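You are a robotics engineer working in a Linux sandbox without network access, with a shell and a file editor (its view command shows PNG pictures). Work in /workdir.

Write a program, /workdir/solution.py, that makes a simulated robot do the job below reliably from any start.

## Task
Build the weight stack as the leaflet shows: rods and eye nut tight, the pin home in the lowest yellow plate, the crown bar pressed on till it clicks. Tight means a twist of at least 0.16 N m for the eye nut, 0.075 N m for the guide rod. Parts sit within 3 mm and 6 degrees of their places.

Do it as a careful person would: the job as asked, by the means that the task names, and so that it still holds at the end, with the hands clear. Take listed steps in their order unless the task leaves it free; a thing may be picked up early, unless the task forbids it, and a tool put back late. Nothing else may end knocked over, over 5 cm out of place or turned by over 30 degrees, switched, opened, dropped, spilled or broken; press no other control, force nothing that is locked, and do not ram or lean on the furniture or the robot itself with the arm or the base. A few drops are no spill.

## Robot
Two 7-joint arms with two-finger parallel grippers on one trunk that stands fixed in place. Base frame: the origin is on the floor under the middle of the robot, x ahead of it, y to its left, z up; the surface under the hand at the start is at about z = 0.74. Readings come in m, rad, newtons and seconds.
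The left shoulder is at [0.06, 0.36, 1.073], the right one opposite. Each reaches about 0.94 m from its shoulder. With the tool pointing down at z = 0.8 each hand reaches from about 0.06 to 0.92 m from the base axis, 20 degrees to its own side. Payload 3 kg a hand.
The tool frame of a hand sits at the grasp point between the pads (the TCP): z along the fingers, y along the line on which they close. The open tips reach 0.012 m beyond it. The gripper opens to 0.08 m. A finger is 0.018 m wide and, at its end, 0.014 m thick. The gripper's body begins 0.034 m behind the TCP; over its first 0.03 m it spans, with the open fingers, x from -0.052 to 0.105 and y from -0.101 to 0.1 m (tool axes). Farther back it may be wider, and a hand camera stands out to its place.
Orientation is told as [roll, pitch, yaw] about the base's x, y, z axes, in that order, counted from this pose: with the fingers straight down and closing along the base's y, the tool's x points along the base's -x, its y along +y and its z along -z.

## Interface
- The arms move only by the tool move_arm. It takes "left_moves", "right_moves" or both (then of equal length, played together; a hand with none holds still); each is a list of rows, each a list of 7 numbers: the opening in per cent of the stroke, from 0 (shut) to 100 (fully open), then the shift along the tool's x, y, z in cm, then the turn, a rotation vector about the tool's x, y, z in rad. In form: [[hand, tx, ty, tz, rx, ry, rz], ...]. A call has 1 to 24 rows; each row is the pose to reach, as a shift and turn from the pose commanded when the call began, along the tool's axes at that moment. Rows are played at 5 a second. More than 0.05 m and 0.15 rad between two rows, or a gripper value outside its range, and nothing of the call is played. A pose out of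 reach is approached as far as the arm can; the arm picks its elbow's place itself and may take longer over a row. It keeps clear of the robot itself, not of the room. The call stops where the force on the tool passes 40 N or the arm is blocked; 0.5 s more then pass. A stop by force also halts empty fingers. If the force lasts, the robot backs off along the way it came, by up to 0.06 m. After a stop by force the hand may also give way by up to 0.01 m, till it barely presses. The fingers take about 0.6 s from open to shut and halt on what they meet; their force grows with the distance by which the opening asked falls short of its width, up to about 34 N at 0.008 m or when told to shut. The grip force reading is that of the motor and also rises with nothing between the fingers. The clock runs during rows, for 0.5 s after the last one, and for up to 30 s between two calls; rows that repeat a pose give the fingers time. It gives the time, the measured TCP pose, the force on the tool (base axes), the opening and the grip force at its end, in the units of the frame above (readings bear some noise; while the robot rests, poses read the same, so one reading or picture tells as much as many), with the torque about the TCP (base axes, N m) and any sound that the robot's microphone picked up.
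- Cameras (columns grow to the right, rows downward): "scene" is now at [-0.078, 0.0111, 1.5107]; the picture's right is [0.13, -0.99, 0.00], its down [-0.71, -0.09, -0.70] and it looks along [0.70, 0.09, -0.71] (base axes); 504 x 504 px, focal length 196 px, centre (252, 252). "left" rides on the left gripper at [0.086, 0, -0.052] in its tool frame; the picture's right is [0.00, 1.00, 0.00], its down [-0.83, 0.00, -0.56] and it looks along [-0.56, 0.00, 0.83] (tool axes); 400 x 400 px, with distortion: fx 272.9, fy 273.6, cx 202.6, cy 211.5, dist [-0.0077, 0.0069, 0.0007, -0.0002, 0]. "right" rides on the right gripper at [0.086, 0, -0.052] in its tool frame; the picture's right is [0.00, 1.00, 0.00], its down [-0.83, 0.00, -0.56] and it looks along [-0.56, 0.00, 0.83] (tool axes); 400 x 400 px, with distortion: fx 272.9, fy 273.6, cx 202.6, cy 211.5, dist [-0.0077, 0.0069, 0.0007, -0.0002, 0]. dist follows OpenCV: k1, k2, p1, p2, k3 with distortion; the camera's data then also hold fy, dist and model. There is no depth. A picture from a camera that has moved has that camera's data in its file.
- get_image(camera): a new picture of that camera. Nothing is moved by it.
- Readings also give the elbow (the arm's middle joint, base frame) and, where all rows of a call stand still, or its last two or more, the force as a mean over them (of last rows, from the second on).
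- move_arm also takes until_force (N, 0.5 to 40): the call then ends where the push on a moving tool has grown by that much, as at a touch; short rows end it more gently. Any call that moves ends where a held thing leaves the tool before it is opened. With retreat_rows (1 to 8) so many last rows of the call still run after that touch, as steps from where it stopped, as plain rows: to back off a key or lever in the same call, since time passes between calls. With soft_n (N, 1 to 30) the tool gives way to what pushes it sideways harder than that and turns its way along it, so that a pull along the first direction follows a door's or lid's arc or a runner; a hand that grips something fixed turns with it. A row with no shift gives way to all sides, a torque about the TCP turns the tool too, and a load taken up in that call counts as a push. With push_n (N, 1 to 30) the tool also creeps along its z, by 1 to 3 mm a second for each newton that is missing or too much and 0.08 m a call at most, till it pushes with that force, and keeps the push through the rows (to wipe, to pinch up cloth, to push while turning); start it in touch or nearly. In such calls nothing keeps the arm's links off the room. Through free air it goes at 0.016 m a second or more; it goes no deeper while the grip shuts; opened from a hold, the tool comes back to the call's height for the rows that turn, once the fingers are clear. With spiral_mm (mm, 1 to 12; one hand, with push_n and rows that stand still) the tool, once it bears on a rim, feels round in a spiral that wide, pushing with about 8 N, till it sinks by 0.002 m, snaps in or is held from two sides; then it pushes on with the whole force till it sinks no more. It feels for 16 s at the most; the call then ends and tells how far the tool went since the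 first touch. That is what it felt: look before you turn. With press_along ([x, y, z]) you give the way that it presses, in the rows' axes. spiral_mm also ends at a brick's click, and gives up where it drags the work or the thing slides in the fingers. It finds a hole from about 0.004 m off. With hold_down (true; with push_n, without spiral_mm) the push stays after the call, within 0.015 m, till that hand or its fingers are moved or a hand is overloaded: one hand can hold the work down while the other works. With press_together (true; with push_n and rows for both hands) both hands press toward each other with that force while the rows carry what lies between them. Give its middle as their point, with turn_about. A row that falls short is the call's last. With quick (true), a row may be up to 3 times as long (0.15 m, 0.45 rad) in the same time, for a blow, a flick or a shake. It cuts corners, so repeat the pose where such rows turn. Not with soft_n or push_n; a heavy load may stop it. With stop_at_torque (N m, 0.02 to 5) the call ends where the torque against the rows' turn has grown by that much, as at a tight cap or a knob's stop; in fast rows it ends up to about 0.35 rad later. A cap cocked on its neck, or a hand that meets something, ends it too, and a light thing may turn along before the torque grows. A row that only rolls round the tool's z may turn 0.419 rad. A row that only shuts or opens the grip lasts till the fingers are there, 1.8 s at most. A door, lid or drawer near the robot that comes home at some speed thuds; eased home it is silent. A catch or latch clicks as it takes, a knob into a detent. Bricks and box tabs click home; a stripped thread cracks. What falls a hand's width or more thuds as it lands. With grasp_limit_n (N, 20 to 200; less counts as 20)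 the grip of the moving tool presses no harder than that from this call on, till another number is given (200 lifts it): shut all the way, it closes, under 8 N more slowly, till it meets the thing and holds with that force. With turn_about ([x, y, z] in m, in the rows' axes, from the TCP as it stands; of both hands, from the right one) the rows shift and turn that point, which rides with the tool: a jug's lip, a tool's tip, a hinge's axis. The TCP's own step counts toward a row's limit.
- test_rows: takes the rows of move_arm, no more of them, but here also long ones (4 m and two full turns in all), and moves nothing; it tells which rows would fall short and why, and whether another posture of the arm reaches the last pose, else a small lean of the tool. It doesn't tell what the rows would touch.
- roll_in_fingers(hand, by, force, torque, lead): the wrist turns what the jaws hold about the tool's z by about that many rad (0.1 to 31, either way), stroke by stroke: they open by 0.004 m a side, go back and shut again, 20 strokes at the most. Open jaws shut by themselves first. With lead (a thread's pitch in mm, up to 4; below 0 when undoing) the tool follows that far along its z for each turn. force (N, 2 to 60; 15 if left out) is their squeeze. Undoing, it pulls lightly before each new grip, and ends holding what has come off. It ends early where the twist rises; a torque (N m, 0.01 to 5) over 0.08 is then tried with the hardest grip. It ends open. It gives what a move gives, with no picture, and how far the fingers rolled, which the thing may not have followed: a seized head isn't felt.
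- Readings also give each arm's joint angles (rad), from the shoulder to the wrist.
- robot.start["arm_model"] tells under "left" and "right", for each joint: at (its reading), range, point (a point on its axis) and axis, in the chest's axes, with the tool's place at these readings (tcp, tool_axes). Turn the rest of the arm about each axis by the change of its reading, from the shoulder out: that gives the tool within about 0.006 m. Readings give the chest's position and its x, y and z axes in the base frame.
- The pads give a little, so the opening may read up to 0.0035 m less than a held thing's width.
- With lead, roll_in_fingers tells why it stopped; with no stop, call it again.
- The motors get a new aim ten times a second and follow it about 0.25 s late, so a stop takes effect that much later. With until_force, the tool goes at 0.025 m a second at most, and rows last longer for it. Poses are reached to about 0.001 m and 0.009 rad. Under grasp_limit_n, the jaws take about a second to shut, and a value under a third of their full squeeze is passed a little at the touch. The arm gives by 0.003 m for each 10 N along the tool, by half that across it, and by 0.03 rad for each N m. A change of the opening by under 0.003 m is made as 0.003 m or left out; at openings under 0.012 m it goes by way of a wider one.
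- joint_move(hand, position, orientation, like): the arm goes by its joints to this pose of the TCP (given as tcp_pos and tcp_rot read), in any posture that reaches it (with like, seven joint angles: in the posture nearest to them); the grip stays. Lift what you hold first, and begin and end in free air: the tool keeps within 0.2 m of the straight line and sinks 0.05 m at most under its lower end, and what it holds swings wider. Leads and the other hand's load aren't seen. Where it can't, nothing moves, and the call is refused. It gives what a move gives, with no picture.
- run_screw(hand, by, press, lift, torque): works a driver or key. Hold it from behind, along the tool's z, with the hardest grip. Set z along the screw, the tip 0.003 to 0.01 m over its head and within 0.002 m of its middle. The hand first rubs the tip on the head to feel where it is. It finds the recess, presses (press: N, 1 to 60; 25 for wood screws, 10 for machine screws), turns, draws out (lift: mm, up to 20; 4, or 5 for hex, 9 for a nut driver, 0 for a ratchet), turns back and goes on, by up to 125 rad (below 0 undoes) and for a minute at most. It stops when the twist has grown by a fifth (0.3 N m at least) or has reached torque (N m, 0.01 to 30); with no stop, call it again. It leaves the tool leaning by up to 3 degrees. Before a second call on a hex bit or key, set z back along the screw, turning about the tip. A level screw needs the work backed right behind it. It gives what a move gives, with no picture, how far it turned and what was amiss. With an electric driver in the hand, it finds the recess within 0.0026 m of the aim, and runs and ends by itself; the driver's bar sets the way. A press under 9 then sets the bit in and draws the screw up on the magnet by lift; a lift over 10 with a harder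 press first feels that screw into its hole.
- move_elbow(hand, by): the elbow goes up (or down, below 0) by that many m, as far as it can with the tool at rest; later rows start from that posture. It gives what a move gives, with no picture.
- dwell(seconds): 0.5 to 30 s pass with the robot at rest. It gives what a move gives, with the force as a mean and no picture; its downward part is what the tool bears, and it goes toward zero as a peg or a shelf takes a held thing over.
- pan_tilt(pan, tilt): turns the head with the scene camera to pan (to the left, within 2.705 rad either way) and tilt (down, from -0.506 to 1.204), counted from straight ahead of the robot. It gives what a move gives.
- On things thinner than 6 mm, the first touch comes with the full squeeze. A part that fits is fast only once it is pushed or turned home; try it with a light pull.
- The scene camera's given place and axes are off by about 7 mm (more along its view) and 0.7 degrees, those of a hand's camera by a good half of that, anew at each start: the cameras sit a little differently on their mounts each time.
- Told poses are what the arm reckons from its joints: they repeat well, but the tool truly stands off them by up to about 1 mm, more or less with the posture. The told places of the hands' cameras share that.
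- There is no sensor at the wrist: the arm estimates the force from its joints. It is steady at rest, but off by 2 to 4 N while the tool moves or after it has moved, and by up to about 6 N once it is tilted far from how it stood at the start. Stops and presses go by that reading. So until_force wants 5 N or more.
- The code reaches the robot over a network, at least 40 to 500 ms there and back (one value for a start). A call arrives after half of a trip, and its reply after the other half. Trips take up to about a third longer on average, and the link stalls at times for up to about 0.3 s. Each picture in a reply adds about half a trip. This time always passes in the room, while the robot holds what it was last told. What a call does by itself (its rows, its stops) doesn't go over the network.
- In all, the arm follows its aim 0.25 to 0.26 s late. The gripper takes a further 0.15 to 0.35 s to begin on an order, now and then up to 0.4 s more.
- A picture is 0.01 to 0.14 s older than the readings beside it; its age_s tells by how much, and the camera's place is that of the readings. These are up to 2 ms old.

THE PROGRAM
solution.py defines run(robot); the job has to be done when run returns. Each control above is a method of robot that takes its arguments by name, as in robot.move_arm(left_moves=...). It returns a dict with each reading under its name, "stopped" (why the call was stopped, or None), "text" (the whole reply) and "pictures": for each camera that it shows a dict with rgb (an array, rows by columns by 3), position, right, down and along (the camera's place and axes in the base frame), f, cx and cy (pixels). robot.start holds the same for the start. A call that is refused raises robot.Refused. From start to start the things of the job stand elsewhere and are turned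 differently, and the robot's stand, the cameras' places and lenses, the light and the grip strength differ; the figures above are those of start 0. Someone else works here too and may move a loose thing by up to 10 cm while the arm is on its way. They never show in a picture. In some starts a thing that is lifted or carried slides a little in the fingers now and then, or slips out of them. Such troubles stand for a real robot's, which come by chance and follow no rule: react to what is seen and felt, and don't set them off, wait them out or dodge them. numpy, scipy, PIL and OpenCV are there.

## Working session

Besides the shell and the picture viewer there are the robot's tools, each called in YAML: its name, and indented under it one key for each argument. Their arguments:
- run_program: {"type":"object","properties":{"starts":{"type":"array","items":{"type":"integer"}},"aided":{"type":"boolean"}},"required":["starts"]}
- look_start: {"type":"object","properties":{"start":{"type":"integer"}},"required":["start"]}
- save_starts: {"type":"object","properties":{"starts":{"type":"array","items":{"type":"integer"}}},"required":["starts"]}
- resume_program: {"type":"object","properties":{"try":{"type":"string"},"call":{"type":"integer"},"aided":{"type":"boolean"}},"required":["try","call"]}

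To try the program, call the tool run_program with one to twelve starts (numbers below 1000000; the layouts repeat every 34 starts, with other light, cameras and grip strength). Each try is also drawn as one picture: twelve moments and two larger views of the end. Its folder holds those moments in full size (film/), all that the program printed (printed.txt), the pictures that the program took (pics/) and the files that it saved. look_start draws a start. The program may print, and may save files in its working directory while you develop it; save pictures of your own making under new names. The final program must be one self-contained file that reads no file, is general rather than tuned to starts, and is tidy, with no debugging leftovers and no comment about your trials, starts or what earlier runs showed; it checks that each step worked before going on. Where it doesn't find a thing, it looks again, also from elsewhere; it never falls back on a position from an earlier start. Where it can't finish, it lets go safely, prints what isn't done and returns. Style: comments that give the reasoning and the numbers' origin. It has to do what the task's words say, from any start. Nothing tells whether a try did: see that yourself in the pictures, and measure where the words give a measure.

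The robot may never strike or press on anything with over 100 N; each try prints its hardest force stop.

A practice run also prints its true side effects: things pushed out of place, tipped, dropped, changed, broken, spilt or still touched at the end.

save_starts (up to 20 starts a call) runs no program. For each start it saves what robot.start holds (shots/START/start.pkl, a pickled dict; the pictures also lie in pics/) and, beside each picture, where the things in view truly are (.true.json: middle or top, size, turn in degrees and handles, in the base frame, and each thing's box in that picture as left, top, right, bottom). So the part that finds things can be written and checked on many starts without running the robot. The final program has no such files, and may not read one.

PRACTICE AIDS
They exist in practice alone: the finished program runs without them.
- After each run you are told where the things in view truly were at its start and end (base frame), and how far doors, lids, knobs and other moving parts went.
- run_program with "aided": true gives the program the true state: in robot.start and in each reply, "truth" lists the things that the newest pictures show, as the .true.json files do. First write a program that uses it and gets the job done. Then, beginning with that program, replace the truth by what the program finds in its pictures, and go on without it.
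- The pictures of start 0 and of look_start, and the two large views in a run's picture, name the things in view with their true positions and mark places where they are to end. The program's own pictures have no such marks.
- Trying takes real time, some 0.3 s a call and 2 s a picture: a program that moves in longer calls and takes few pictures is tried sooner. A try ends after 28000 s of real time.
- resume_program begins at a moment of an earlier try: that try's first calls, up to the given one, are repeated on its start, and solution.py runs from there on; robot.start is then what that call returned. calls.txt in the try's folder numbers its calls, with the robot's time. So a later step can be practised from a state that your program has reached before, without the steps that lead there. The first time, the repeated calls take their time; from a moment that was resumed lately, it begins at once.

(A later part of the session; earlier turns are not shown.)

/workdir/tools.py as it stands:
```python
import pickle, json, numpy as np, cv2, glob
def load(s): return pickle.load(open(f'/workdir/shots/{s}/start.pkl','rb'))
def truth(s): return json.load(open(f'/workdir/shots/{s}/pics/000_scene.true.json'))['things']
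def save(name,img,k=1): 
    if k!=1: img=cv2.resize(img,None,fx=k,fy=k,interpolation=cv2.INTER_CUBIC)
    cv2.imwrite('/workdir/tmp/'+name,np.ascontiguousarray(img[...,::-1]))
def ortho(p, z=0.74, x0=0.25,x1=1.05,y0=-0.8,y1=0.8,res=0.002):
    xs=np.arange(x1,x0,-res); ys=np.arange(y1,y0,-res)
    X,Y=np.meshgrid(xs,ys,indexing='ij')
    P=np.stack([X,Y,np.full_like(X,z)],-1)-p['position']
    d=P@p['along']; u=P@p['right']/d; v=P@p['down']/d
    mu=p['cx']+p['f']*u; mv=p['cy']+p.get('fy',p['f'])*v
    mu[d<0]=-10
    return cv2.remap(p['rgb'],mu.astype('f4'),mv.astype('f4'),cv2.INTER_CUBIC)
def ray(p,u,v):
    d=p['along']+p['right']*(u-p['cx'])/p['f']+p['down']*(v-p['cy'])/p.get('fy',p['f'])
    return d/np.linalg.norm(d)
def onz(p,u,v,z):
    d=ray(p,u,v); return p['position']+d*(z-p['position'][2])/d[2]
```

```bash
cd /workdir && cat src/i_bench.py src/j_handling.py; cat dev.py sim.py show.py
```

```text
# ----------------------------------------------------------------------------------------------
# The bench: getting about, and knowing where things are
# ----------------------------------------------------------------------------------------------
class Hopeless(Exception):
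    """The job cannot go on."""


def camera_pose(target, distance, zenith, yaw):
    """The tool pose whose camera shows the target a little below the middle, away from the fingers."""
    ahead = rot(yaw * EZ) @ EX
    eye = target + distance * (np.cos(zenith) * EZ - np.sin(zenith) * ahead)
    return frame(eye, np.sin(zenith + 0.1) * ahead - np.cos(zenith + 0.1) * EZ, cross(EZ, ahead)) @ inv(MOUNT)


class Bench:
    def __init__(self, robot):
        self.robot = robot
        self.left, self.right = self.arms = [Arm(robot, "left"), Arm(robot, "right")]
        self.things, self.table, self.base = [], AREA, None

    def other(self, arm):
        return self.right if arm is self.left else self.left

    def all(self, *kinds):
        return [t for t in self.things if t.kind in kinds]

    def loose(self, *kinds):
        return [t for t in self.all(*kinds or KINDS) if not t.built]

    def around(self, *but):
        """All that stands or lies anywhere, but for these things and what the hands hold."""
        return [t for t in self.things if t not in but and all(t is not arm.thing for arm in self.arms)]

    def fixed(self):
        return [t for t in self.around() if t.built or t.kind not in KINDS]

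    def space(self, arm, *but):
        others = [] if self.other(arm) in but else [self.other(arm)]
        return Space(arm, self.around(*but) + others, max(arm.opening, arm.grip), arm.load)

    # ---- getting about

    def reach(self, arm, targets, twists=(0,), but=()):
        """Travel to the first of the targets to which there is a clear way; None if there is none."""
        space = self.space(arm, *but)
        for T in targets:
            if arm.chain.stretch(T) > 1 or space.hand(T) < 0:
                continue
            for q in arm.chain.postures(T, twists):
                way = space.route(arm.q, q) if space.clearance(q) >= 0 else None
                if way is not None:
                    arm.play(thinned(arm.aim, way + [T]) + [T])
                    return T
        return None

    def travel(self, arm, *targets, **options):
        T = self.reach(arm, targets, **options)
        if T is None:
            raise Trouble(f"no clear way for the {arm.side} arm")
        return T

    def park(self, *arms):
        """High up before its own shoulder a hand is out of the way of everything."""
        for arm in arms:
            home = tool_pose((0.38, arm.sign * 0.42, 1.08))
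            if apart(arm.aim, home) > 0.01:
                arm.leave()
                self.travel(arm, home)

    def look_at(self, arm, target, distance, zeniths, yaws, solids=()):
        """A picture of the target from the first of these directions with a clear sight, or None."""
        solids = list(solids) + solids_of(t for t in self.around() if t.top > target[2] + 0.02
                                          and min(s.distance(target) for s in t.solids()) > 0.01)

        def clear(T):
            eye = (T @ MOUNT)[:3, 3]
            return not any(s.hides(eye, target[None], 0.004)[0] for s in solids)

        arm.grip = arm.grip if arm.thing else STROKE
        poses = (camera_pose(target, distance * k, z, y) for k in (1, 1.35) for y in yaws for z in zeniths)
        return None if self.reach(arm, filter(clear, poses)) is None else arm.look()

    def nearer(self, p):
        return min((arm for arm in self.arms if not arm.thing), key=lambda arm: norm(p - arm.chain.points[1]))

    def look_round(self, p, distance, count):
        """Pictures of the place p from a few sides."""
        arm = self.nearer(p)
        self.park(self.other(arm))
        outward = np.arctan2(*(p - arm.chain.points[1])[1::-1])
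        views = [self.look_at(arm, p, distance, (0.55, 0.3, 0.8), outward + np.array(turns))
                 for turns in ((0, 0.3, -0.3), (-0.9, -1.3, -0.6), (0.9, 1.3, 0.6))[:count]]
        return [v for v in views if v]

    # ---- knowing where things are

    def overview(self, ahead=0.0):
        """Pictures of all that the hands can reach, in two rows, from above the tallest thing."""
        views = []
        for arm, ys in ((self.left, (0.66, 0.47, 0.28, 0.09)), (self.right, (-0.54, -0.39, -0.24, -0.07))):
            self.park(*self.arms)
            arm.grip, own = STROKE, []
            for x, pitch, row in ((0.49, 0.3, ys), (0.73, 0.15, ys[::-1])):
                for y in np.array(row) + ahead:
                    drawn_in = 0.25 * max(0, abs(y - arm.sign * 0.36) - 0.15)
                    arm.go(tool_pose((x - drawn_in, y, 1.07), 0, pitch), hold=2)
                    own.append(arm.look())
            arm.wood = wood_tint(own) if arm.wood is None else arm.wood
            for view in own:
                view.wood, view.arm = arm.wood, arm
            views += own
        self.park(*self.arms)
        return views

    def calibrate_cameras(self, base):
        """Learn each camera's mount on the base plate, and make both arms agree on where that is."""
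        middle, found = base[:3, 3], []
        for arm in self.arms:
            over, views = tool_pose((middle[0] - 0.1, middle[1], 1.08)), []
            arm.go(over)
            for yaw, zenith, distance in ((0, 0.3, 0.3), (-1.6, 0.55, 0.26), (-0.9, 0.9, 0.3),
                                          (0, 0.75, 0.22), (0.5, 0.3, 0.26), (1.0, 0.75, 0.28)):
                T = camera_pose(middle, distance, zenith, yaw * arm.sign)
                if arm.chain.postures(T):
                    arm.go(T, hold=2)
                    views.append(arm.look())
            arm.go(over)
            self.park(arm)
            found.append(calibrate(views, base))
        if any(f is None or f[1].share < 0.7 for f in found):
            return None
        common = between(found[0][1].T, found[1][1].T, 0.5)
        for arm, (fix, own) in zip(self.arms, found):
            arm.fix, arm.bias = fix, common[:3, 3] - own.T[:3, 3]
            arm.T, arm.aim = pose(arm.bias) @ arm.T, pose(arm.bias) @ arm.aim
        return common

    def survey(self):
        for arm in self.arms:
            arm.go(shift(z=1.08 - arm.T[2, 3]) @ arm.T)
        views = []
        for aside in (0, -0.07, 0.06):
            views += self.overview(aside)
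            if self.base is None:
                rough = find_base(views)
                T = None if rough is None else self.calibrate_cameras(rough)
                if T is None:
                    continue
                self.base = Thing("base", BASE, T)
                for view in views:
                    view.cam = pose(view.arm.bias) @ view.told @ view.arm.fix
            stand = find_fixture(views, FULL_STAND, 0.143, (0.130, 0.036))
            holder = find_fixture(views, FULL_HOLDER, 0.060, (0.100, 0.036))
            if stand is not None and holder is not None:
                break
        else:
            raise Hopeless("the base plate, the rods or the head plate cannot be found")
        self.things = [self.base, Thing("stand", STAND, stand), Thing("head", HEAD, stand @ PERCHED),
                       Thing("holder", HOLDER, holder)] + [Thing("rod", ROD, holder @ T) for T in RACKED]
        parts = find_loose(views, [k for k in KINDS.values() if k.part is not NUT], self.things)
        self.table, clutter = find_clutter(views, self.things + parts)
        self.things += parts + clutter
        # The kit's own share of the table ends a little beyond its two fixtures.
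        self.kit = (self.table[0] + 0.02, self.table[1] - 0.06, stand[1, 3] - 0.13, self.table[3] - 0.02)
        self.things += find_loose(views, [KINDS["nut"]], self.things, self.kit)

    def missing(self):
        return [k for k in KINDS.values() if len(self.all(k.name)) < k.count]

    def resurvey(self, aside=0.0):
        """Forget where the loose parts were, and find them afresh."""
        views = self.overview(aside)
        self.things = [t for t in self.things if t not in self.loose()]
        self.restock(views, self.kit)

    def restock(self, views, area):
        for kind in self.missing():
            found = find_loose(views, [kind], self.around(), area)
            self.things += found[:kind.count - len(self.all(kind.name))]

    def seek(self, thing):
        """The part is not where it was: look round that place, then over the whole table."""
        self.things.remove(thing)
        p, count = np.append(thing.p[:2], TABLE), len(self.all(thing.kind))
        views = self.look_round(p, 0.3, 2)
        self.restock(views, (p[0] - 0.2, min(p[0] + 0.2, self.kit[1]), max(p[1] - 0.2, self.kit[2]), p[1] + 0.2))
        if len(self.all(thing.kind)) == count:
            self.resurvey()

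    def confirm(self, thing, views):
        """Put the part's pose right from near pictures; False if they do not show it there."""
        solids = solids_of(t for t in self.around(thing) if norm(t.p - thing.p) < 0.3)
        if thing.part is NUT:
            f = nut_near(views, apply(thing.T, 0.015 * EZ), solids)
        else:
            T = search(thing.part, thing.T, views[0], {0: span(0.005, MM), 1: span(0.005, MM)}, solids)[0]
            f = max((close_fit(thing.part, P, views, KINDS[thing.kind].unknown, 0.002, solids) for P in (thing.T, T)),
                    key=lambda f: f.share)
        LOG("confirm", thing.kind, f.share, (f.T[:3, 3] - thing.p) * 1000)
        if f.share < (0.4 if thing.part is NUT else 0.5):
            return False
        thing.T = f.T
        return True
# ----------------------------------------------------------------------------------------------
# Fetching parts
# ----------------------------------------------------------------------------------------------
class Handling(Bench):
    def come_over(self, thing, grip):
        """Bring the hand over the grip and look. Returns the grip's pose as the part truly lies."""
        arm, was = grip.arm, thing.T
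        self.park(self.other(arm))
        arm.grip = grip.opening
        self.travel(arm, shift(z=HOVER) @ grip.T)
        if not self.confirm(thing, [arm.look()]):
            self.seek(thing)
            return None
        moved = thing.T @ inv(was)
        if thing.part is BUFFER:
            moved = pose(thing.p - was[:3, 3])
        if apart(moved @ was, was) > 0.012:
            return None
        arm.settle(shift(z=HOVER) @ moved @ grip.T, 0.6 * MM)
        return moved @ grip.T

    def pick(self, thing, grip):
        """Lift the part by that grip. False if it lay elsewhere, so that the plan is void."""
        arm, kind = grip.arm, KINDS[thing.kind]
        G = self.come_over(thing, grip)
        if G is None:
            return False
        arm.way_out = [arm.aim]
        if not arm.feel(shift(z=-HOVER) @ arm.aim, 9) and arm.T[2, 3] > G[2, 3] + 0.002:
            raise Trouble(f"the fingers met something beside the {thing.kind}")
        arm.take(thing, kind.squeeze)
        arm.held[1, 3] = 0
        self.check_hold(arm)
        arm.leave()
        self.check_hold(arm)
        return True

    def check_hold(self, arm):
        thing = arm.thing
        widths = {"rod": (0.012,), "head": (0.036,), "nut": (0.006, 0.020)}.get(thing.kind) or (KINDS[thing.kind].width,)
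        LOG("hold", thing.kind, arm.side, arm.opening, arm.squeeze)
        # The pads give, so the opening reads up to 3.5 mm short.
        if arm.squeeze < 2 or not any(-0.0037 < arm.opening - w < 0.002 for w in widths):
            raise Trouble(f"the {arm.side} hand does not hold the {thing.kind} as it should")

    def finished_bench(self):
        """The things that will be in the way once the stack stands."""
        stack = [Thing("rod", ROD, self.base.T @ T) for T in ROD_PLACES]
        stack.append(Thing("stack", Clutter([box((0.13, 0.036, 0.15), (0, 0, 0.084))]), self.base.T))
        return [t for t in self.fixed() if t.kind != "rod"] + stack

    def handy(self, thing, things):
        return plan_grip(self.arms, [g for g in grips(thing) if g.fitting], things + [thing], False) is not None

    def free_places(self, thing):
        """Poses on the table where the part would be in nobody's way, the nearest first."""
        others, base = self.around(thing), self.base.p
        points = np.vstack([t.points() for t in others])
        rest = flat(0, 0, thing.resting[2, 3]) @ pose(R=thing.resting[:3, :3])
        rest = turn(z=-yaw_of(rest)) @ rest
        places = []
        for x, y in itertools.product(np.arange(max(self.kit[0] + 0.06, 0.33), base[0] + 0.1, 0.025),
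                                      np.arange(self.kit[2], self.kit[3] - 0.06, 0.025)):
            # The lanes beside the base and before its middle are left to the hands that build.
            lane = abs(x - base[0]) < 0.1 and abs(y - base[1]) < 0.25 or x > base[0] - 0.17 and abs(y - base[1]) < 0.08
            places.append((np.hypot(x - thing.p[0], y - thing.p[1]) + lane + 0.5 * max(0, x - base[0] + 0.1), x, y))
        for _, x, y in sorted(places):
            near = points[np.hypot(points[:, 0] - x, points[:, 1] - y) < 0.13]
            for yaw in np.array([0, 4, 1, -1, 3, 5, 2, -2]) * np.pi / 4:
                T = flat(x, y, 0, yaw) @ rest
                if all((s.moved(T).distance(near[:, :3]) - near[:, 3]).min(initial=1) > 0.028 for s in thing.bulk):
                    yield T

    def put_aside(self, arm):
        """Lay down what the hand holds where it can be taken again with the right grip."""
        thing, later = arm.thing, self.finished_bench()
        later += [t for t in self.around() if t in self.loose()]
        empty = Space(arm, self.around(), min(STROKE, arm.opening + 0.012))
        for T in itertools.islice(self.free_places(thing), 400):
            G = T @ inv(arm.held)
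            if empty.hand(G) < -0.002 or not any(empty.clearance(q) > -0.002 for q in arm.chain.postures(G)):
                continue
            if self.handy(thing.at(T), later) and self.reach(arm, [shift(z=HOVER) @ G]) is not None:
                arm.way_out = [arm.aim]
                if arm.feel(G, 7) or arm.T[2, 3] < G[2, 3] + 0.006:
                    arm.release(empty.opening)
                    thing.T = T
                    return arm.leave()
                arm.leave()
        raise Trouble(f"no place to lay down the {thing.kind}")

    def drag(self, thing, press, path):
        """Draw the part along the table under a fingertip: rubber on steel grips better than steel on wood."""
        arm = press.arm
        P = self.come_over(thing, press)
        if P is None:
            return
        arm.way_out = [arm.aim]
        arm.feel(shift(z=0.004) @ P, 7)
        if arm.feel(shift(z=-0.004) @ P, 5, 0.0015):
            raise Trouble(f"the fingertip missed the {thing.kind}")
        start, poses = arm.aim, []
        for tool, _ in path:
            poses += ramp(poses[-1] if poses else start, pose(tool[:3, 3] - press.T[:3, 3]) @ start, 0.005)
        arm.way_out = []
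        try:
            arm.play(poses + poses[-1:], push_n=8, press_along=[float(v) for v in -start[2, :3]])
        finally:
            arm.by(HOVER * EZ)
        thing.T = path[-1][1]
        self.seek(thing)

    def shift_part(self, thing, depth=0):
        """One move that makes the part easier to take. False if there is none."""
        grip = plan_grip(self.arms, grips(thing), self.around())
        if grip:
            thing.resting = thing.T
            if self.pick(thing, grip):
                self.put_aside(grip.arm)
            return True
        neighbours = sorted((t for t in self.loose() if t is not thing), key=lambda t: norm(t.p - thing.p))
        grip = plan_grip(self.arms, grips(thing), self.fixed() + [thing])
        if grip and depth < 2:
            for t in neighbours:
                if Space(grip.arm, [t], grip.opening).hand(grip.T) < 0 and self.shift_part(t, depth + 1):
                    return True
        plan = plan_drag(self.arms, thing, self.around(thing), self.table)
        if (plan is None or not plan[2]) and depth < 2:
            free = plan_drag(self.arms, thing, self.fixed(), self.table)
            for t in neighbours if free else []:
                points = t.points()[:, :3]
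                if any(s.distance(points).min() < 0.012 for _, T in free[1] for s in thing.at(T).solids()):
                    if self.shift_part(t, depth + 1):
                        return True
        if plan:
            self.drag(thing, *plan[:2])
        return plan is not None

    def clear_site(self):
        """Move away now those parts near the base that the stack would shut in."""
        passed = []
        for _ in range(30):
            later = self.finished_bench()
            shut_in = [t for t in self.loose() if t not in passed and abs(t.p[1] - self.base.p[1]) < 0.29]
            for thing in sorted(shut_in, key=lambda t: t.p[0]):
                if self.handy(thing, later) or not self.shift_part(thing):
                    passed.append(thing)
                else:
                    break
            else:
                return

    def fetch(self, kind):
        """The arm that now holds a part of this kind, by a grip fit for building it in."""
        fruitless = 0
        for _ in range(14):
            parts = sorted(self.loose(kind), key=lambda t: norm(t.p - self.base.p))
            for thing in parts:
                grip = plan_grip(self.arms, [g for g in grips(thing) if g.fitting], self.around())
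                if grip:
                    thing.resting = thing.T
                    if self.pick(thing, grip):
                        return grip.arm
                    break
            else:
                if not any(self.shift_part(thing) for thing in parts):
                    if fruitless == 2:
                        break
                    self.resurvey((-0.07, 0.06)[fruitless])
                    fruitless += 1
        raise Hopeless(f"no {kind} can be " + ("reached" if self.loose(kind) else "found"))
import glob,pickle,json,sys,time
for _f in sorted(glob.glob('/workdir/src/*.py')): exec(compile(open(_f).read(),_f,'exec'))
from tools import load,truth,save
np.set_printoptions(precision=4,suppress=True,linewidth=170)
def draw(view,items,k=3,crop=None,solids=()):
    im=cv2.resize(view.rgb,None,fx=k,fy=k,interpolation=cv2.INTER_CUBIC); al=[]
    for part,T in items:
        e=visible_edges(part,T,view,solids)
        if not len(e): continue
        uv=view.project(apply(T,e[:,:3])); al.append(uv)
        for u in (uv+.5)*k-.5: cv2.circle(im,(int(u[0]*16),int(u[1]*16)),16,(255,0,255),-1,cv2.LINE_AA,4)
    if crop and al:
        uv=np.vstack(al); c=(uv.min(0)+uv.max(0))/2*k; h=max(np.ptp(uv,axis=0).max()*k/2+12*k,20*k)
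        M=np.array([[crop/2/h,0,crop/2-c[0]*crop/2/h],[0,crop/2/h,crop/2-c[1]*crop/2/h]])
        im=cv2.warpAffine(im,M,(crop,crop),flags=cv2.INTER_LINEAR)
    elif crop: im=cv2.resize(im,(crop,crop))
    return np.ascontiguousarray(im[::-1,::-1])
def grid(ims,cols):
    ims=list(ims)
    while len(ims)%cols: ims.append(ims[0]*0)
    return np.vstack([np.hstack(ims[i:i+cols]) for i in range(0,len(ims),cols)])
def metric(view,o,u,v,hu,hv,px=480):
    """picture of the plane through o spanned by u (right), v (up), with 5 mm ticks"""
    res=2*max(hu,hv)/px
    a=np.arange(px)*res-max(hu,hv); U,V=np.meshgrid(a,-a)
    uv=view.project(np.array(o)+U[...,None]*u+V[...,None]*v).astype('f4')
    im=cv2.remap(view.rgb,uv[...,0],uv[...,1],cv2.INTER_CUBIC)
    for i in range(-20,21):
        for j in range(-20,21):
            cv2.circle(im,(int(px/2+i*.005/res),int(px/2+j*.005/res)),2 if i%2==0 and j%2==0 else 1,(0,255,255) if i and j else (255,0,255),-1)
    return im
def axial(view,o,z,h,px=480):
    z=unit(z); u=unit(np.cross(z,view.eye-np.array(o))); return metric(view,o,u,z,h,h,px)
def rview(run,k):
    if isinstance(run,int): run=glob.glob(f'/workdir/runs/{run:03d}_*')[0]
    d=pickle.load(open(f'{run}/v{k:03d}.pkl','rb')); v=View.__new__(View); v.__dict__.update(d); v.img=cv2.GaussianBlur(v.rgb.astype(np.float32),(0,0),0.6); return v
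def survey(s):
    d=pickle.load(open(sorted(glob.glob(f'/workdir/runs/*_start{s}/survey.pkl'))[-1],'rb')); V=[]
    for tag,side,p,o in d['views']:
        p=dict(p); p['rgb']=cv2.imdecode(p['rgb'],1); v=View(p,o,np.zeros(3),np.eye(4)); v.tag,v.side=tag,side; V.append(v)
    return V,d['truth'],d['start']
def calibrated(s):
    V,tr,st=survey(s); cal=pickle.load(open('/workdir/tmp/cal.pkl','rb'))[s]
    for side in('left','right'):
        w=wood_tint([v for v in V[:16] if v.side==side])
        for v in V:
            if v.side==side: v.wood=w; v.cam=v.told@cal[side][0]
    return V,tr,st,cal
def tr_of(tr,k): return [x for x in tr if {'pin':'selector','nut':'eye nut','head':'head pl'}.get(k,k+' stack' if k in('red','yellow','green') else k) in x['name']]
SURVEYS=(0,3,5,9,12,13,17,22,24,30,31,32)
exec(open('/workdir/dev.py').read())
class FakeArm:
    def __init__(s,st,side):
        s.side=side; s.sign=1 if side=='left' else -1; s.chain=Chain(st,side); s.opening=s.grip=.08; s.load=[]
        s.q=s.chain.postures(tool_pose((.38,s.sign*.42,1.08)))[0]; s.T=s.chain.forward(s.q)[0]
def layout(s):
    st=load(s); T=[]
    for c in('scene','left','right'): T+=json.load(open(f'/workdir/shots/{s}/pics/000_{c}.true.json'))['things']
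    T=list({(x['name'],tuple(x['centre'])):x for x in T}.values()); h=np.array(tr_of(T,'head')[0]['centre']); b=h+(-.135,.355,0)
    W0,tb=pickle.load(open('/workdir/tmp/w0.pkl','rb')); d=shift(b[0]-.61,b[1]-.11)
    P=dict(base=BASE,head=HEAD,stand=STAND,holder=HOLDER,rod=ROD)
    W=[Thing(k,P.get(k) or Clutter([Solid(*x) for x in so]),d@t) for k,t,so in W0 if k not in KINDS]
    if s in SURVEYS: W+=[Thing(k,KINDS[k].part,t) for k,t,so in pickle.load(open(f'/workdir/tmp/w{s}.pkl','rb'))[0] if k in KINDS]
    else:
        for k in('red','yellow','green','buffer','pin'):
            for x in tr_of(T,k):
                t=flat(*x['centre'],np.radians(x['yaw']))
                if k=='pin': t=t@turn(z=np.pi/2)@shift(x=-.02)
                W.append(Thing(k,KINDS[k].part,t))
    return [FakeArm(st,'left'),FakeArm(st,'right')],W,np.array(tb)+np.repeat(d[:2,3],2)
def plan_view(W,k=1,mark=()):
    im=np.zeros((310*k,510*k,3),'u1')
    col=dict(red=(255,60,60),yellow=(255,255,0),green=(0,255,0),clutter=(255,0,255),nut=(0,255,255),pin=(80,80,255))
    for t in W:
        for so in t.solids():
            c=(apply(so.T,CORNERS*so.half)[:,:2]-AREA[::2])/CELL*k; h=cv2.convexHull(c[:,::-1].round().astype('i4'))
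            cv2.polylines(im,[h],True,col.get(t.kind,(255,160,0)),1)
            if t in mark: cv2.fillConvexPoly(im,h,(255,255,255))
    return np.ascontiguousarray(im[::-1,::-1])
exec(open('/workdir/dev.py').read())
run=int(sys.argv[1]); cols=int(sys.argv[2]); k=float(sys.argv[3]); ims=[]
for a in sys.argv[4:]:
    for i in (range(int(a.split('-')[0]),int(a.split('-')[1])+1) if '-' in a else [int(a)]):
        try: v=rview(run,i)
        except FileNotFoundError: continue
        im=cv2.resize(np.ascontiguousarray(v.rgb[::-1,::-1]),None,fx=k,fy=k,interpolation=cv2.INTER_CUBIC if k>=1 else cv2.INTER_AREA); cv2.putText(im,f'{i}{v.side[0]}',(3,16),0,.6,(255,0,0),2); ims.append(im)
save('a.png',grid(ims,cols))
```

```bash
cd /workdir && cat w0.py h0.py exp6.py exp7.py exp8.py; ls runs tmp | head -100
```

```text
# hand-coded world of start 0 (experiments only)
import pickle
START0=pickle.load(open('/workdir/shots/0/start.pkl','rb'))
class Blk:
    def __init__(s,*so): s.solids=list(so)
def world0():
    d=np.radians; W={}
    W['base']=Thing('base',BASE,flat(.61,.11,.749,-np.pi/2))
    for i,y in enumerate((.065,.155)): W[f'rod{i}']=Thing('rod',ROD,flat(.61,y,.990))
    W['holder']=Thing('holder',HOLDER,flat(.745,.475,.74,np.pi/2))
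    W['stand']=Thing('stand',STAND,flat(.745,-.245,.74,np.pi/2))
    W['head']=Thing('head',HEAD,flat(.745,-.245,.876,np.pi/2))
    W['leaflet']=Thing('leaflet',Blk(box((0.01,.43,.30))),pose((.955,.089,.87),rot((0,.55,0))))
    W['racks']=Thing('racks',Blk(box((.3,.3,.105))),flat(.66,-.53,.7925))
    W['crown']=Thing('crown',CROWN,flat(.749,.068,.746,d(-70)))
    W['pin']=Thing('pin',PIN,frame((.7132,.2158,.7505),(np.cos(d(20)),np.sin(d(20)),0),EZ)); W['pin'].T[:3,3]=np.array([.72,.197,.7505])-0.02*W['pin'].T[:3,2]
    W['nut']=Thing('nut',Blk(box((.04,.04,.021))),flat(.84,-.196,.7505))
    for i,(x,y) in enumerate(((.82,.283),(.786,.181),(.794,.346),(.825,-.088))): W[f'buf{i}']=Thing('buffer',BUFFER,flat(x,y,.747))
    for k,L in dict(red=((.566,-.106,-3),(.573,.593,106),(.725,-.1,-91),(.884,.419,112)),yellow=((.602,-.044,2),(.497,.41,-160),(.574,-.264,-159)),green=((.892,.577,33),(.587,-.176,-3),(.696,.326,58))).items():
        for i,(x,y,a) in enumerate(L): W[f'{k}{i}']=Thing(k,PLATE,flat(x,y,.746,d(a)))
    return W
def arms(robot):
    L,R=Arm(robot,'left'),Arm(robot,'right')
    fx=pickle.load(open('/workdir/fix0.pkl','rb'))
    for A in(L,R): A.fix=fx[A.side]; A.chain=Chain(START0,A.side); A.load=[]
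    return L,R
def others(W,*ex): return [t for k,t in W.items() if k not in ex]
def travel(A,W,T,ex=(),q=None,twists=(0,),hold=2):
    S=Space(A,others(W,*ex),max(A.grip,A.opening),A.load)
    for qq in ([q] if q is not None else A.chain.postures(T,twists)):
        r=S.route(A.q,qq)
        if r is not None:
            A.play(thinned(A.aim,r+[T])+[T]*hold)
            if A.reply['stopped'] or 'out of reach' in A.reply['text']: say(A,'TRAVEL PROBLEM')
            return True
    print('no route',A.side,T[:3,3],S.clearance(A.q)); raise SystemExit
def grasps(t,opening):
    for yaw in ([yaw_of(t.T),yaw_of(t.T)+np.pi] if t.kind!='buffer' else np.arange(12)*np.pi/6):
      for pitch in (0,-.2,-.35,.2,.35,.5,.65):
        for off in ((0,-.025,.025,-.05,.05) if t.kind not in('buffer','pin') else (0,)):
            z=TABLE+.0025+.012*np.cos(pitch)+.009*abs(np.sin(pitch))
            yield tool_pose((t.p[0]+off*np.cos(yaw),t.p[1]+off*np.sin(yaw),z),yaw,pitch),abs(pitch)+10*abs(off)
def plan(arms_,W,name,opening,cands):
    SS={A:(Space(A,others(W,name),opening),Space(A,others(W),opening)) for A in arms_}
    for G,cost in sorted(cands,key=lambda g:g[1]):
        for A in sorted(arms_,key=lambda A:-A.sign*(G[1,3]-.05)):
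            S,S2=SS[A]
            if S.hand(G)<0: continue
            for q in A.chain.postures(G):
                up=S.straight(q,shift(z=.04)@G) if S.clearance(q)>=0 else None
                if up is not None and S2.route(A.q,up) is not None: return A,G,up,cost
    print('no grasp',name); raise SystemExit
def pick(arms_,W,name,opening,grip,cands=None):
    t=W[name]; A,G,up,cost=plan(arms_,W,name,opening,cands or grasps(t,opening))
    A.grip=opening
    travel(A,W,shift(z=.04)@G,q=up); A.ease(G)
    A.jaws(grip); A.held=inv(A.T)@t.T; W.pop(name); A.thing=t; A.cost=cost
    A.go(shift(z=.04)@G,step=.02,hold=2); A.load=[s.moved(A.held) for s in t.part.solids]
    print('pick',name,A.side,round(cost,2),A.opening,A.reply[A.side+'_grasp_force'],A.force)
    if A.opening<0.01:
        print('LOST',name); A.load=[]; A.grip=.08; A.by((0,0,.08),hold=3); refind(A,t); W[name]=t; return pick(arms_,W,name,opening,grip,cands)
    return A
def put(A,W,name,x,y,yaw=None):
    t=A.thing
    c=[flat(x,y,t.p[2]+.002,a)@pose(R=t.T[:3,:3])@inv(A.held) for a in (np.arange(24)*np.pi/12 if yaw is None else [yaw])]
    G=min(c,key=lambda T:T[0,0]); travel(A,W,shift(z=.04)@G); A.ease(G); t.T=shift(z=-.002)@A.T@A.held; W[name]=t
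    A.jaws(A.opening+.015); A.load=[]; A.by((0,0,.04))
def park(A,W): travel(A,W,tool_pose((.38,A.sign*.42,1.08)))
def over(A,W,target):
    c=[target@turn(z=a)@inv(A.held) for a in (0,np.pi)]
    return max(c,key=lambda T:T[1,0]*A.sign)
def side_pose(B,z):
    s=B.sign; t=np.radians(15); return frame((.6095,.111+s*.058,z),np.array([0,-s*np.cos(t),-np.sin(t)]),EZ)
def assist(A,B,W,z_end):
    H=side_pose(B,.963); s=B.sign
    B.grip=.05; travel(B,W,shift(y=s*.09)@H)
    O=over(A,W,flat(.6095,.111,1.003,np.pi/2)); travel(A,W,shift(z=.02)@O); A.ease(O); A.settle(O)
    down(A,shift(z=-.044)@O)
    B.go(H,step=.015); B.jaws(0)
    A.jaws(.05); A.load=[]; A.by((0,0,.08))
    B.ease(side_pose(B,z_end)); B.jaws(.05); print('  assist',B.side,B.force,'thud' in B.reply['text']); B.by((0,s*.05,.02))
    park(A,W); park(B,W)
def buffer_on(A,W,y):
    Os=[flat(.61,y,1.003,a)@inv(A.held) for a in np.arange(24)*np.pi/12]
    O=max(Os,key=lambda T:-T[0,0])
    travel(A,W,shift(z=.02)@O); A.ease(O); A.settle(O)
    A.by((0,0,-.04),step=.004,until_force=6); A.jaws(.04); A.load=[]; A.by((0,0,.07)); park(A,W)

def refind(A,t):
    c=[x for x in A.robot.get_image(camera=A.side)['truth'] if t.kind in x['name']]
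    x=min(c,key=lambda x:norm(np.array(x['centre'])-t.p)); t.T=flat(*x['centre'],np.radians(x['yaw'])); print('refound',x['centre'],x['yaw'],x['tilt'])

def down(A,T):
    for k in range(4):
        if A.go(pose(np.r_[A.aim[:2,3],T[2,3]],A.aim[:3,:3]),step=.0025,until_force=5): return
        t0=A.reply['t']; A.play([A.aim]*2,push_n=6,spiral_mm=2.5); say(A,'spiral %.1f'%(A.reply['t']-t0))
    raise SystemExit
def drag(A,W,name,far=.05):
    t=W[name]; u=unit((t.p-A.chain.points[1])*(1,1,0)); a=np.arctan2(u[1],u[0]); S=Space(A,others(W,name),0)
    for yaw,p in((a+np.pi,.55),):
        G=tool_pose((*t.p[:2],.752+.012*np.cos(p)+.009*abs(np.sin(p))),yaw,p); G=shift(*(-.02*t.T[:3,0]))@G; Q=A.chain.postures(G)
        if Q and S.straight(Q[0],pose(-far*u)@G) is not None: break
    else: print('no drag'); raise SystemExit
    A.grip=0; travel(A,W,shift(z=.04)@G); A.ease(shift(z=.005)@G); A.by((0,0,-.012),step=.0015,until_force=5); say(A,'touch')
    A.by(-far*u,step=.005,hold=2,push_n=8,press_along=[float(v) for v in -A.aim[2,:3]]); say(A,'dragged'); A.by((0,0,.06)); A.grip=.08; A.by((0,0,.04),hold=3); refind(A,t)
def run(robot):
    L,R=arms(robot); W=world0(); other={L:R,R:L}
    L.grip=.08; L.by((0,0,.08),hold=3)
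    for n in('buf2','buf3','red0'): W.pop(n)
    refind(L,W['red1'])
    for k,name in enumerate('red0 red1 red2 red3 yellow0 yellow1 yellow2 green0 green1 green2'.split()):
        if name not in W: continue
        A=pick((L,R),W,name,.045,0)
        if A.cost>0.01: put(A,W,name,.45,.11+.2*A.sign); A=pick((A,),W,name,.045,0)
        assist(A,other[A],W,max(.79,.778+k*.012+.006))
        W['stack']=Thing('stack',Blk(box((.036,.13,.012*(k+1)))),flat(.61,.11,.772+.006*(k+1)))
def run(robot):
    L,R=arms(robot); W=world0(); other={L:R,R:L}
    for n in('buf2','buf3','red0','red1','red2'): W.pop(n)
    drag(L,W,'red3'); park(L,W)
    for k,name in enumerate('red0 red1 red2 red3 yellow0 yellow1 yellow2 green0 green1 green2'.split()):
        if name not in W: continue
        A=pick((L,R),W,name,.045,0)
        if A.cost>0.01: put(A,W,name,.45,.11+.2*A.sign); A=pick((A,),W,name,.045,0)
        assist(A,other[A],W,max(.79,.778+k*.012+.006))
        W['stack']=Thing('stack',Blk(box((.036,.13,.012*(k+1)))),flat(.61,.11,.772+.006*(k+1)))
def run(robot):
    L,R=arms(robot); W=world0(); other={L:R,R:L}
    for n in('buf2','buf3','red0','red1','red2','red3','yellow0','yellow1'): W.pop(n)
    W['stack']=Thing('stack',Blk(box((.036,.13,.072))),flat(.61,.11,.808))
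    for k,name in enumerate('red0 red1 red2 red3 yellow0 yellow1 yellow2 green0 green1 green2'.split()):
        if name not in W: continue
        A=pick((L,R),W,name,.045,0)
        if A.cost>0.01: put(A,W,name,.45,.11+.2*A.sign); A=pick((A,),W,name,.045,0)
        assist(A,other[A],W,max(.79,.778+k*.012+.006))
        W['stack']=Thing('stack',Blk(box((.036,.13,.012*(k+1)))),flat(.61,.11,.772+.006*(k+1)))
runs:
002_start1
004_start0
005_start0
006_start0
007_start0
008_start0
009_start0
010_start0
011_start0
012_start0
013_start0
014_start0
015_start0
016_start0
017_start0
018_start0
019_start0
020_start0
021_start0
023_start0
023_start12
023_start13
023_start17
023_start22
023_start24
023_start3
023_start30
023_start31
023_start32
023_start5
023_start9

tmp:
a.png
b.png
cal.pkl
m0.png
m1.png
m2.png
o1.txt
o2.txt
p1.py
p2.py
p3.py
s1.py
s2.py
s3.py
s4.py
s5.py
s6.py
s7.py
s8.py
s9.py
t1.py
t2.py
t3.py
t4.py
t5.py
t6.py
t7.py
t8.py
t9.py
w0.pkl
w12.pkl
w13.pkl
w17.pkl
w22.pkl
w24.pkl
w3.pkl
w30.pkl
w31.pkl
w32.pkl
w5.pkl
w9.pkl
```

View /workdir/start0/pics/000_scene.png

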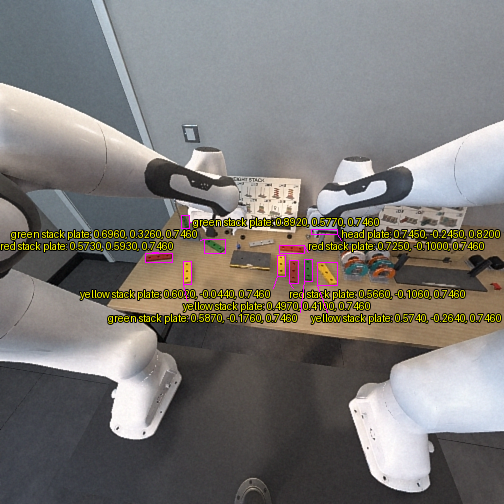

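```bash
cd /workdir && ls runs/004_start0 runs/005_start0 runs/006_start0 runs/004_start0/pics runs/005_start0/pics | head -80; ls pics; cat tools.py
```

```text
runs/004_start0:
calls.txt
film
film.png
pics
printed.txt
solution.py

runs/004_start0/pics:
000_left.json
000_left.png
000_right.json
000_right.png
000_scene.json
000_scene.png
013_left.json
013_left.png

runs/005_start0:
calls.txt
film
film.png
pics
printed.txt
solution.py

runs/005_start0/pics:
000_left.json
000_left.png
000_right.json
000_right.png
000_scene.json
000_scene.png
003_left.json
003_left.png
006_left.json
006_left.png
008_left.json
008_left.png
010_left.json
010_left.png
013_left.json
013_left.png
015_left.json
015_left.png
017_left.json
017_left.png
020_left.json
020_left.png
022_left.json
022_left.png
024_left.json
024_left.png
028_left.json
028_left.png
030_left.json
030_left.png
033_left.json
033_left.png
036_right.json
036_right.png
040_right.json
040_right.png
041_scene.json
041_scene.png

runs/006_start0:
calls.txt
film
film.png
log.pkl
pics
printed.txt
solution.py
import pickle, json, numpy as np, cv2, glob
def load(s): return pickle.load(open(f'/workdir/shots/{s}/start.pkl','rb'))
def truth(s): return json.load(open(f'/workdir/shots/{s}/pics/000_scene.true.json'))['things']
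def save(name,img,k=1): 
    if k!=1: img=cv2.resize(img,None,fx=k,fy=k,interpolation=cv2.INTER_CUBIC)
    cv2.imwrite('/workdir/tmp/'+name,np.ascontiguousarray(img[...,::-1]))
def ortho(p, z=0.74, x0=0.25,x1=1.05,y0=-0.8,y1=0.8,res=0.002):
    xs=np.arange(x1,x0,-res); ys=np.arange(y1,y0,-res)
    X,Y=np.meshgrid(xs,ys,indexing='ij')
    P=np.stack([X,Y,np.full_like(X,z)],-1)-p['position']
    d=P@p['along']; u=P@p['right']/d; v=P@p['down']/d
    mu=p['cx']+p['f']*u; mv=p['cy']+p.get('fy',p['f'])*v
    mu[d<0]=-10
    return cv2.remap(p['rgb'],mu.astype('f4'),mv.astype('f4'),cv2.INTER_CUBIC)
def ray(p,u,v):
    d=p['along']+p['right']*(u-p['cx'])/p['f']+p['down']*(v-p['cy'])/p.get('fy',p['f'])
    return d/np.linalg.norm(d)
def onz(p,u,v,z):
    d=ray(p,u,v); return p['position']+d*(z-p['position'][2])/d[2]
```

```bash
cd /workdir && python3 -c "
import cv2,glob,numpy as np
f=sorted(glob.glob('runs/005_start0/pics/*left.png'))[1:9]
ims=[cv2.resize(cv2.imread(x)[::-1,::-1],(300,300)) for x in f]
print(f)
cv2.imwrite('tmp/a.png',np.vstack([np.hstack(ims[:4]),np.hstack(ims[4:])]))"
```

```text
['runs/005_start0/pics/003_left.png', 'runs/005_start0/pics/006_left.png', 'runs/005_start0/pics/008_left.png', 'runs/005_start0/pics/010_left.png', 'runs/005_start0/pics/013_left.png', 'runs/005_start0/pics/015_left.png', 'runs/005_start0/pics/017_left.png', 'runs/005_start0/pics/020_left.png']
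```

View /workdir/tmp/a.png

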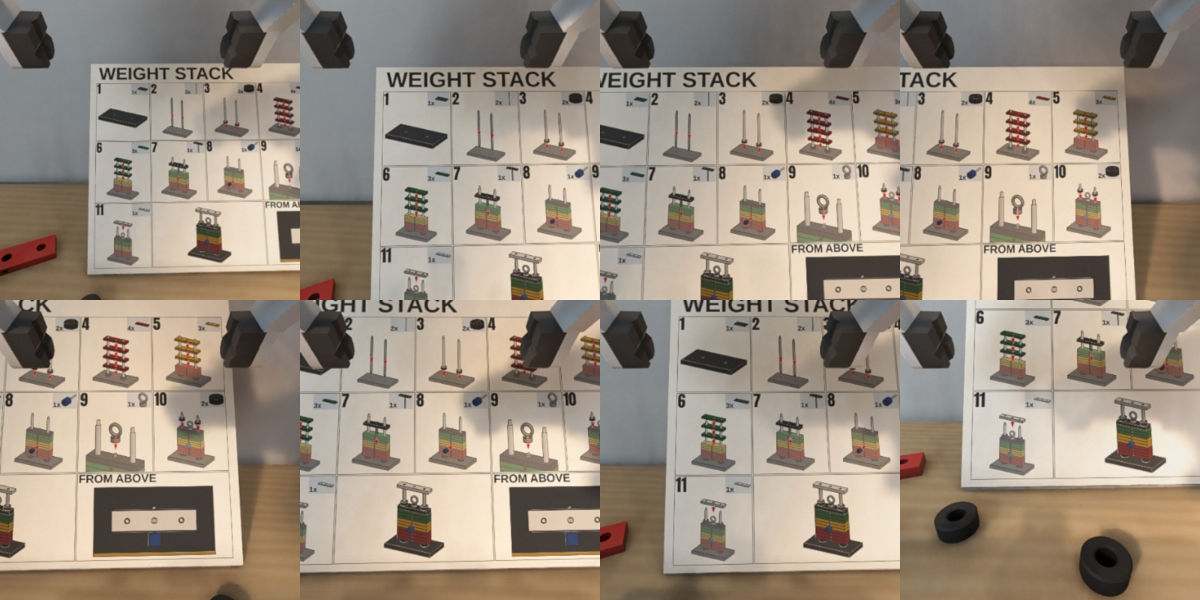

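```bash
cd /workdir && python3 -c "
import cv2,glob,numpy as np
def c(n,x0,y0,x1,y1):
    im=cv2.imread(f'runs/005_start0/pics/{n:03d}_left.png')[::-1,::-1]
    k=4/3; return cv2.resize(im[int(y0*k):int(y1*k),int(x0*k):int(x1*k)],(400,400),interpolation=cv2.INTER_CUBIC)
cv2.imwrite('tmp/a.png',np.hstack([c(20,190,85,290,185),c(13,140,85,225,170),c(13,90,170,220,300)]))"
```

```text
(no output)
```

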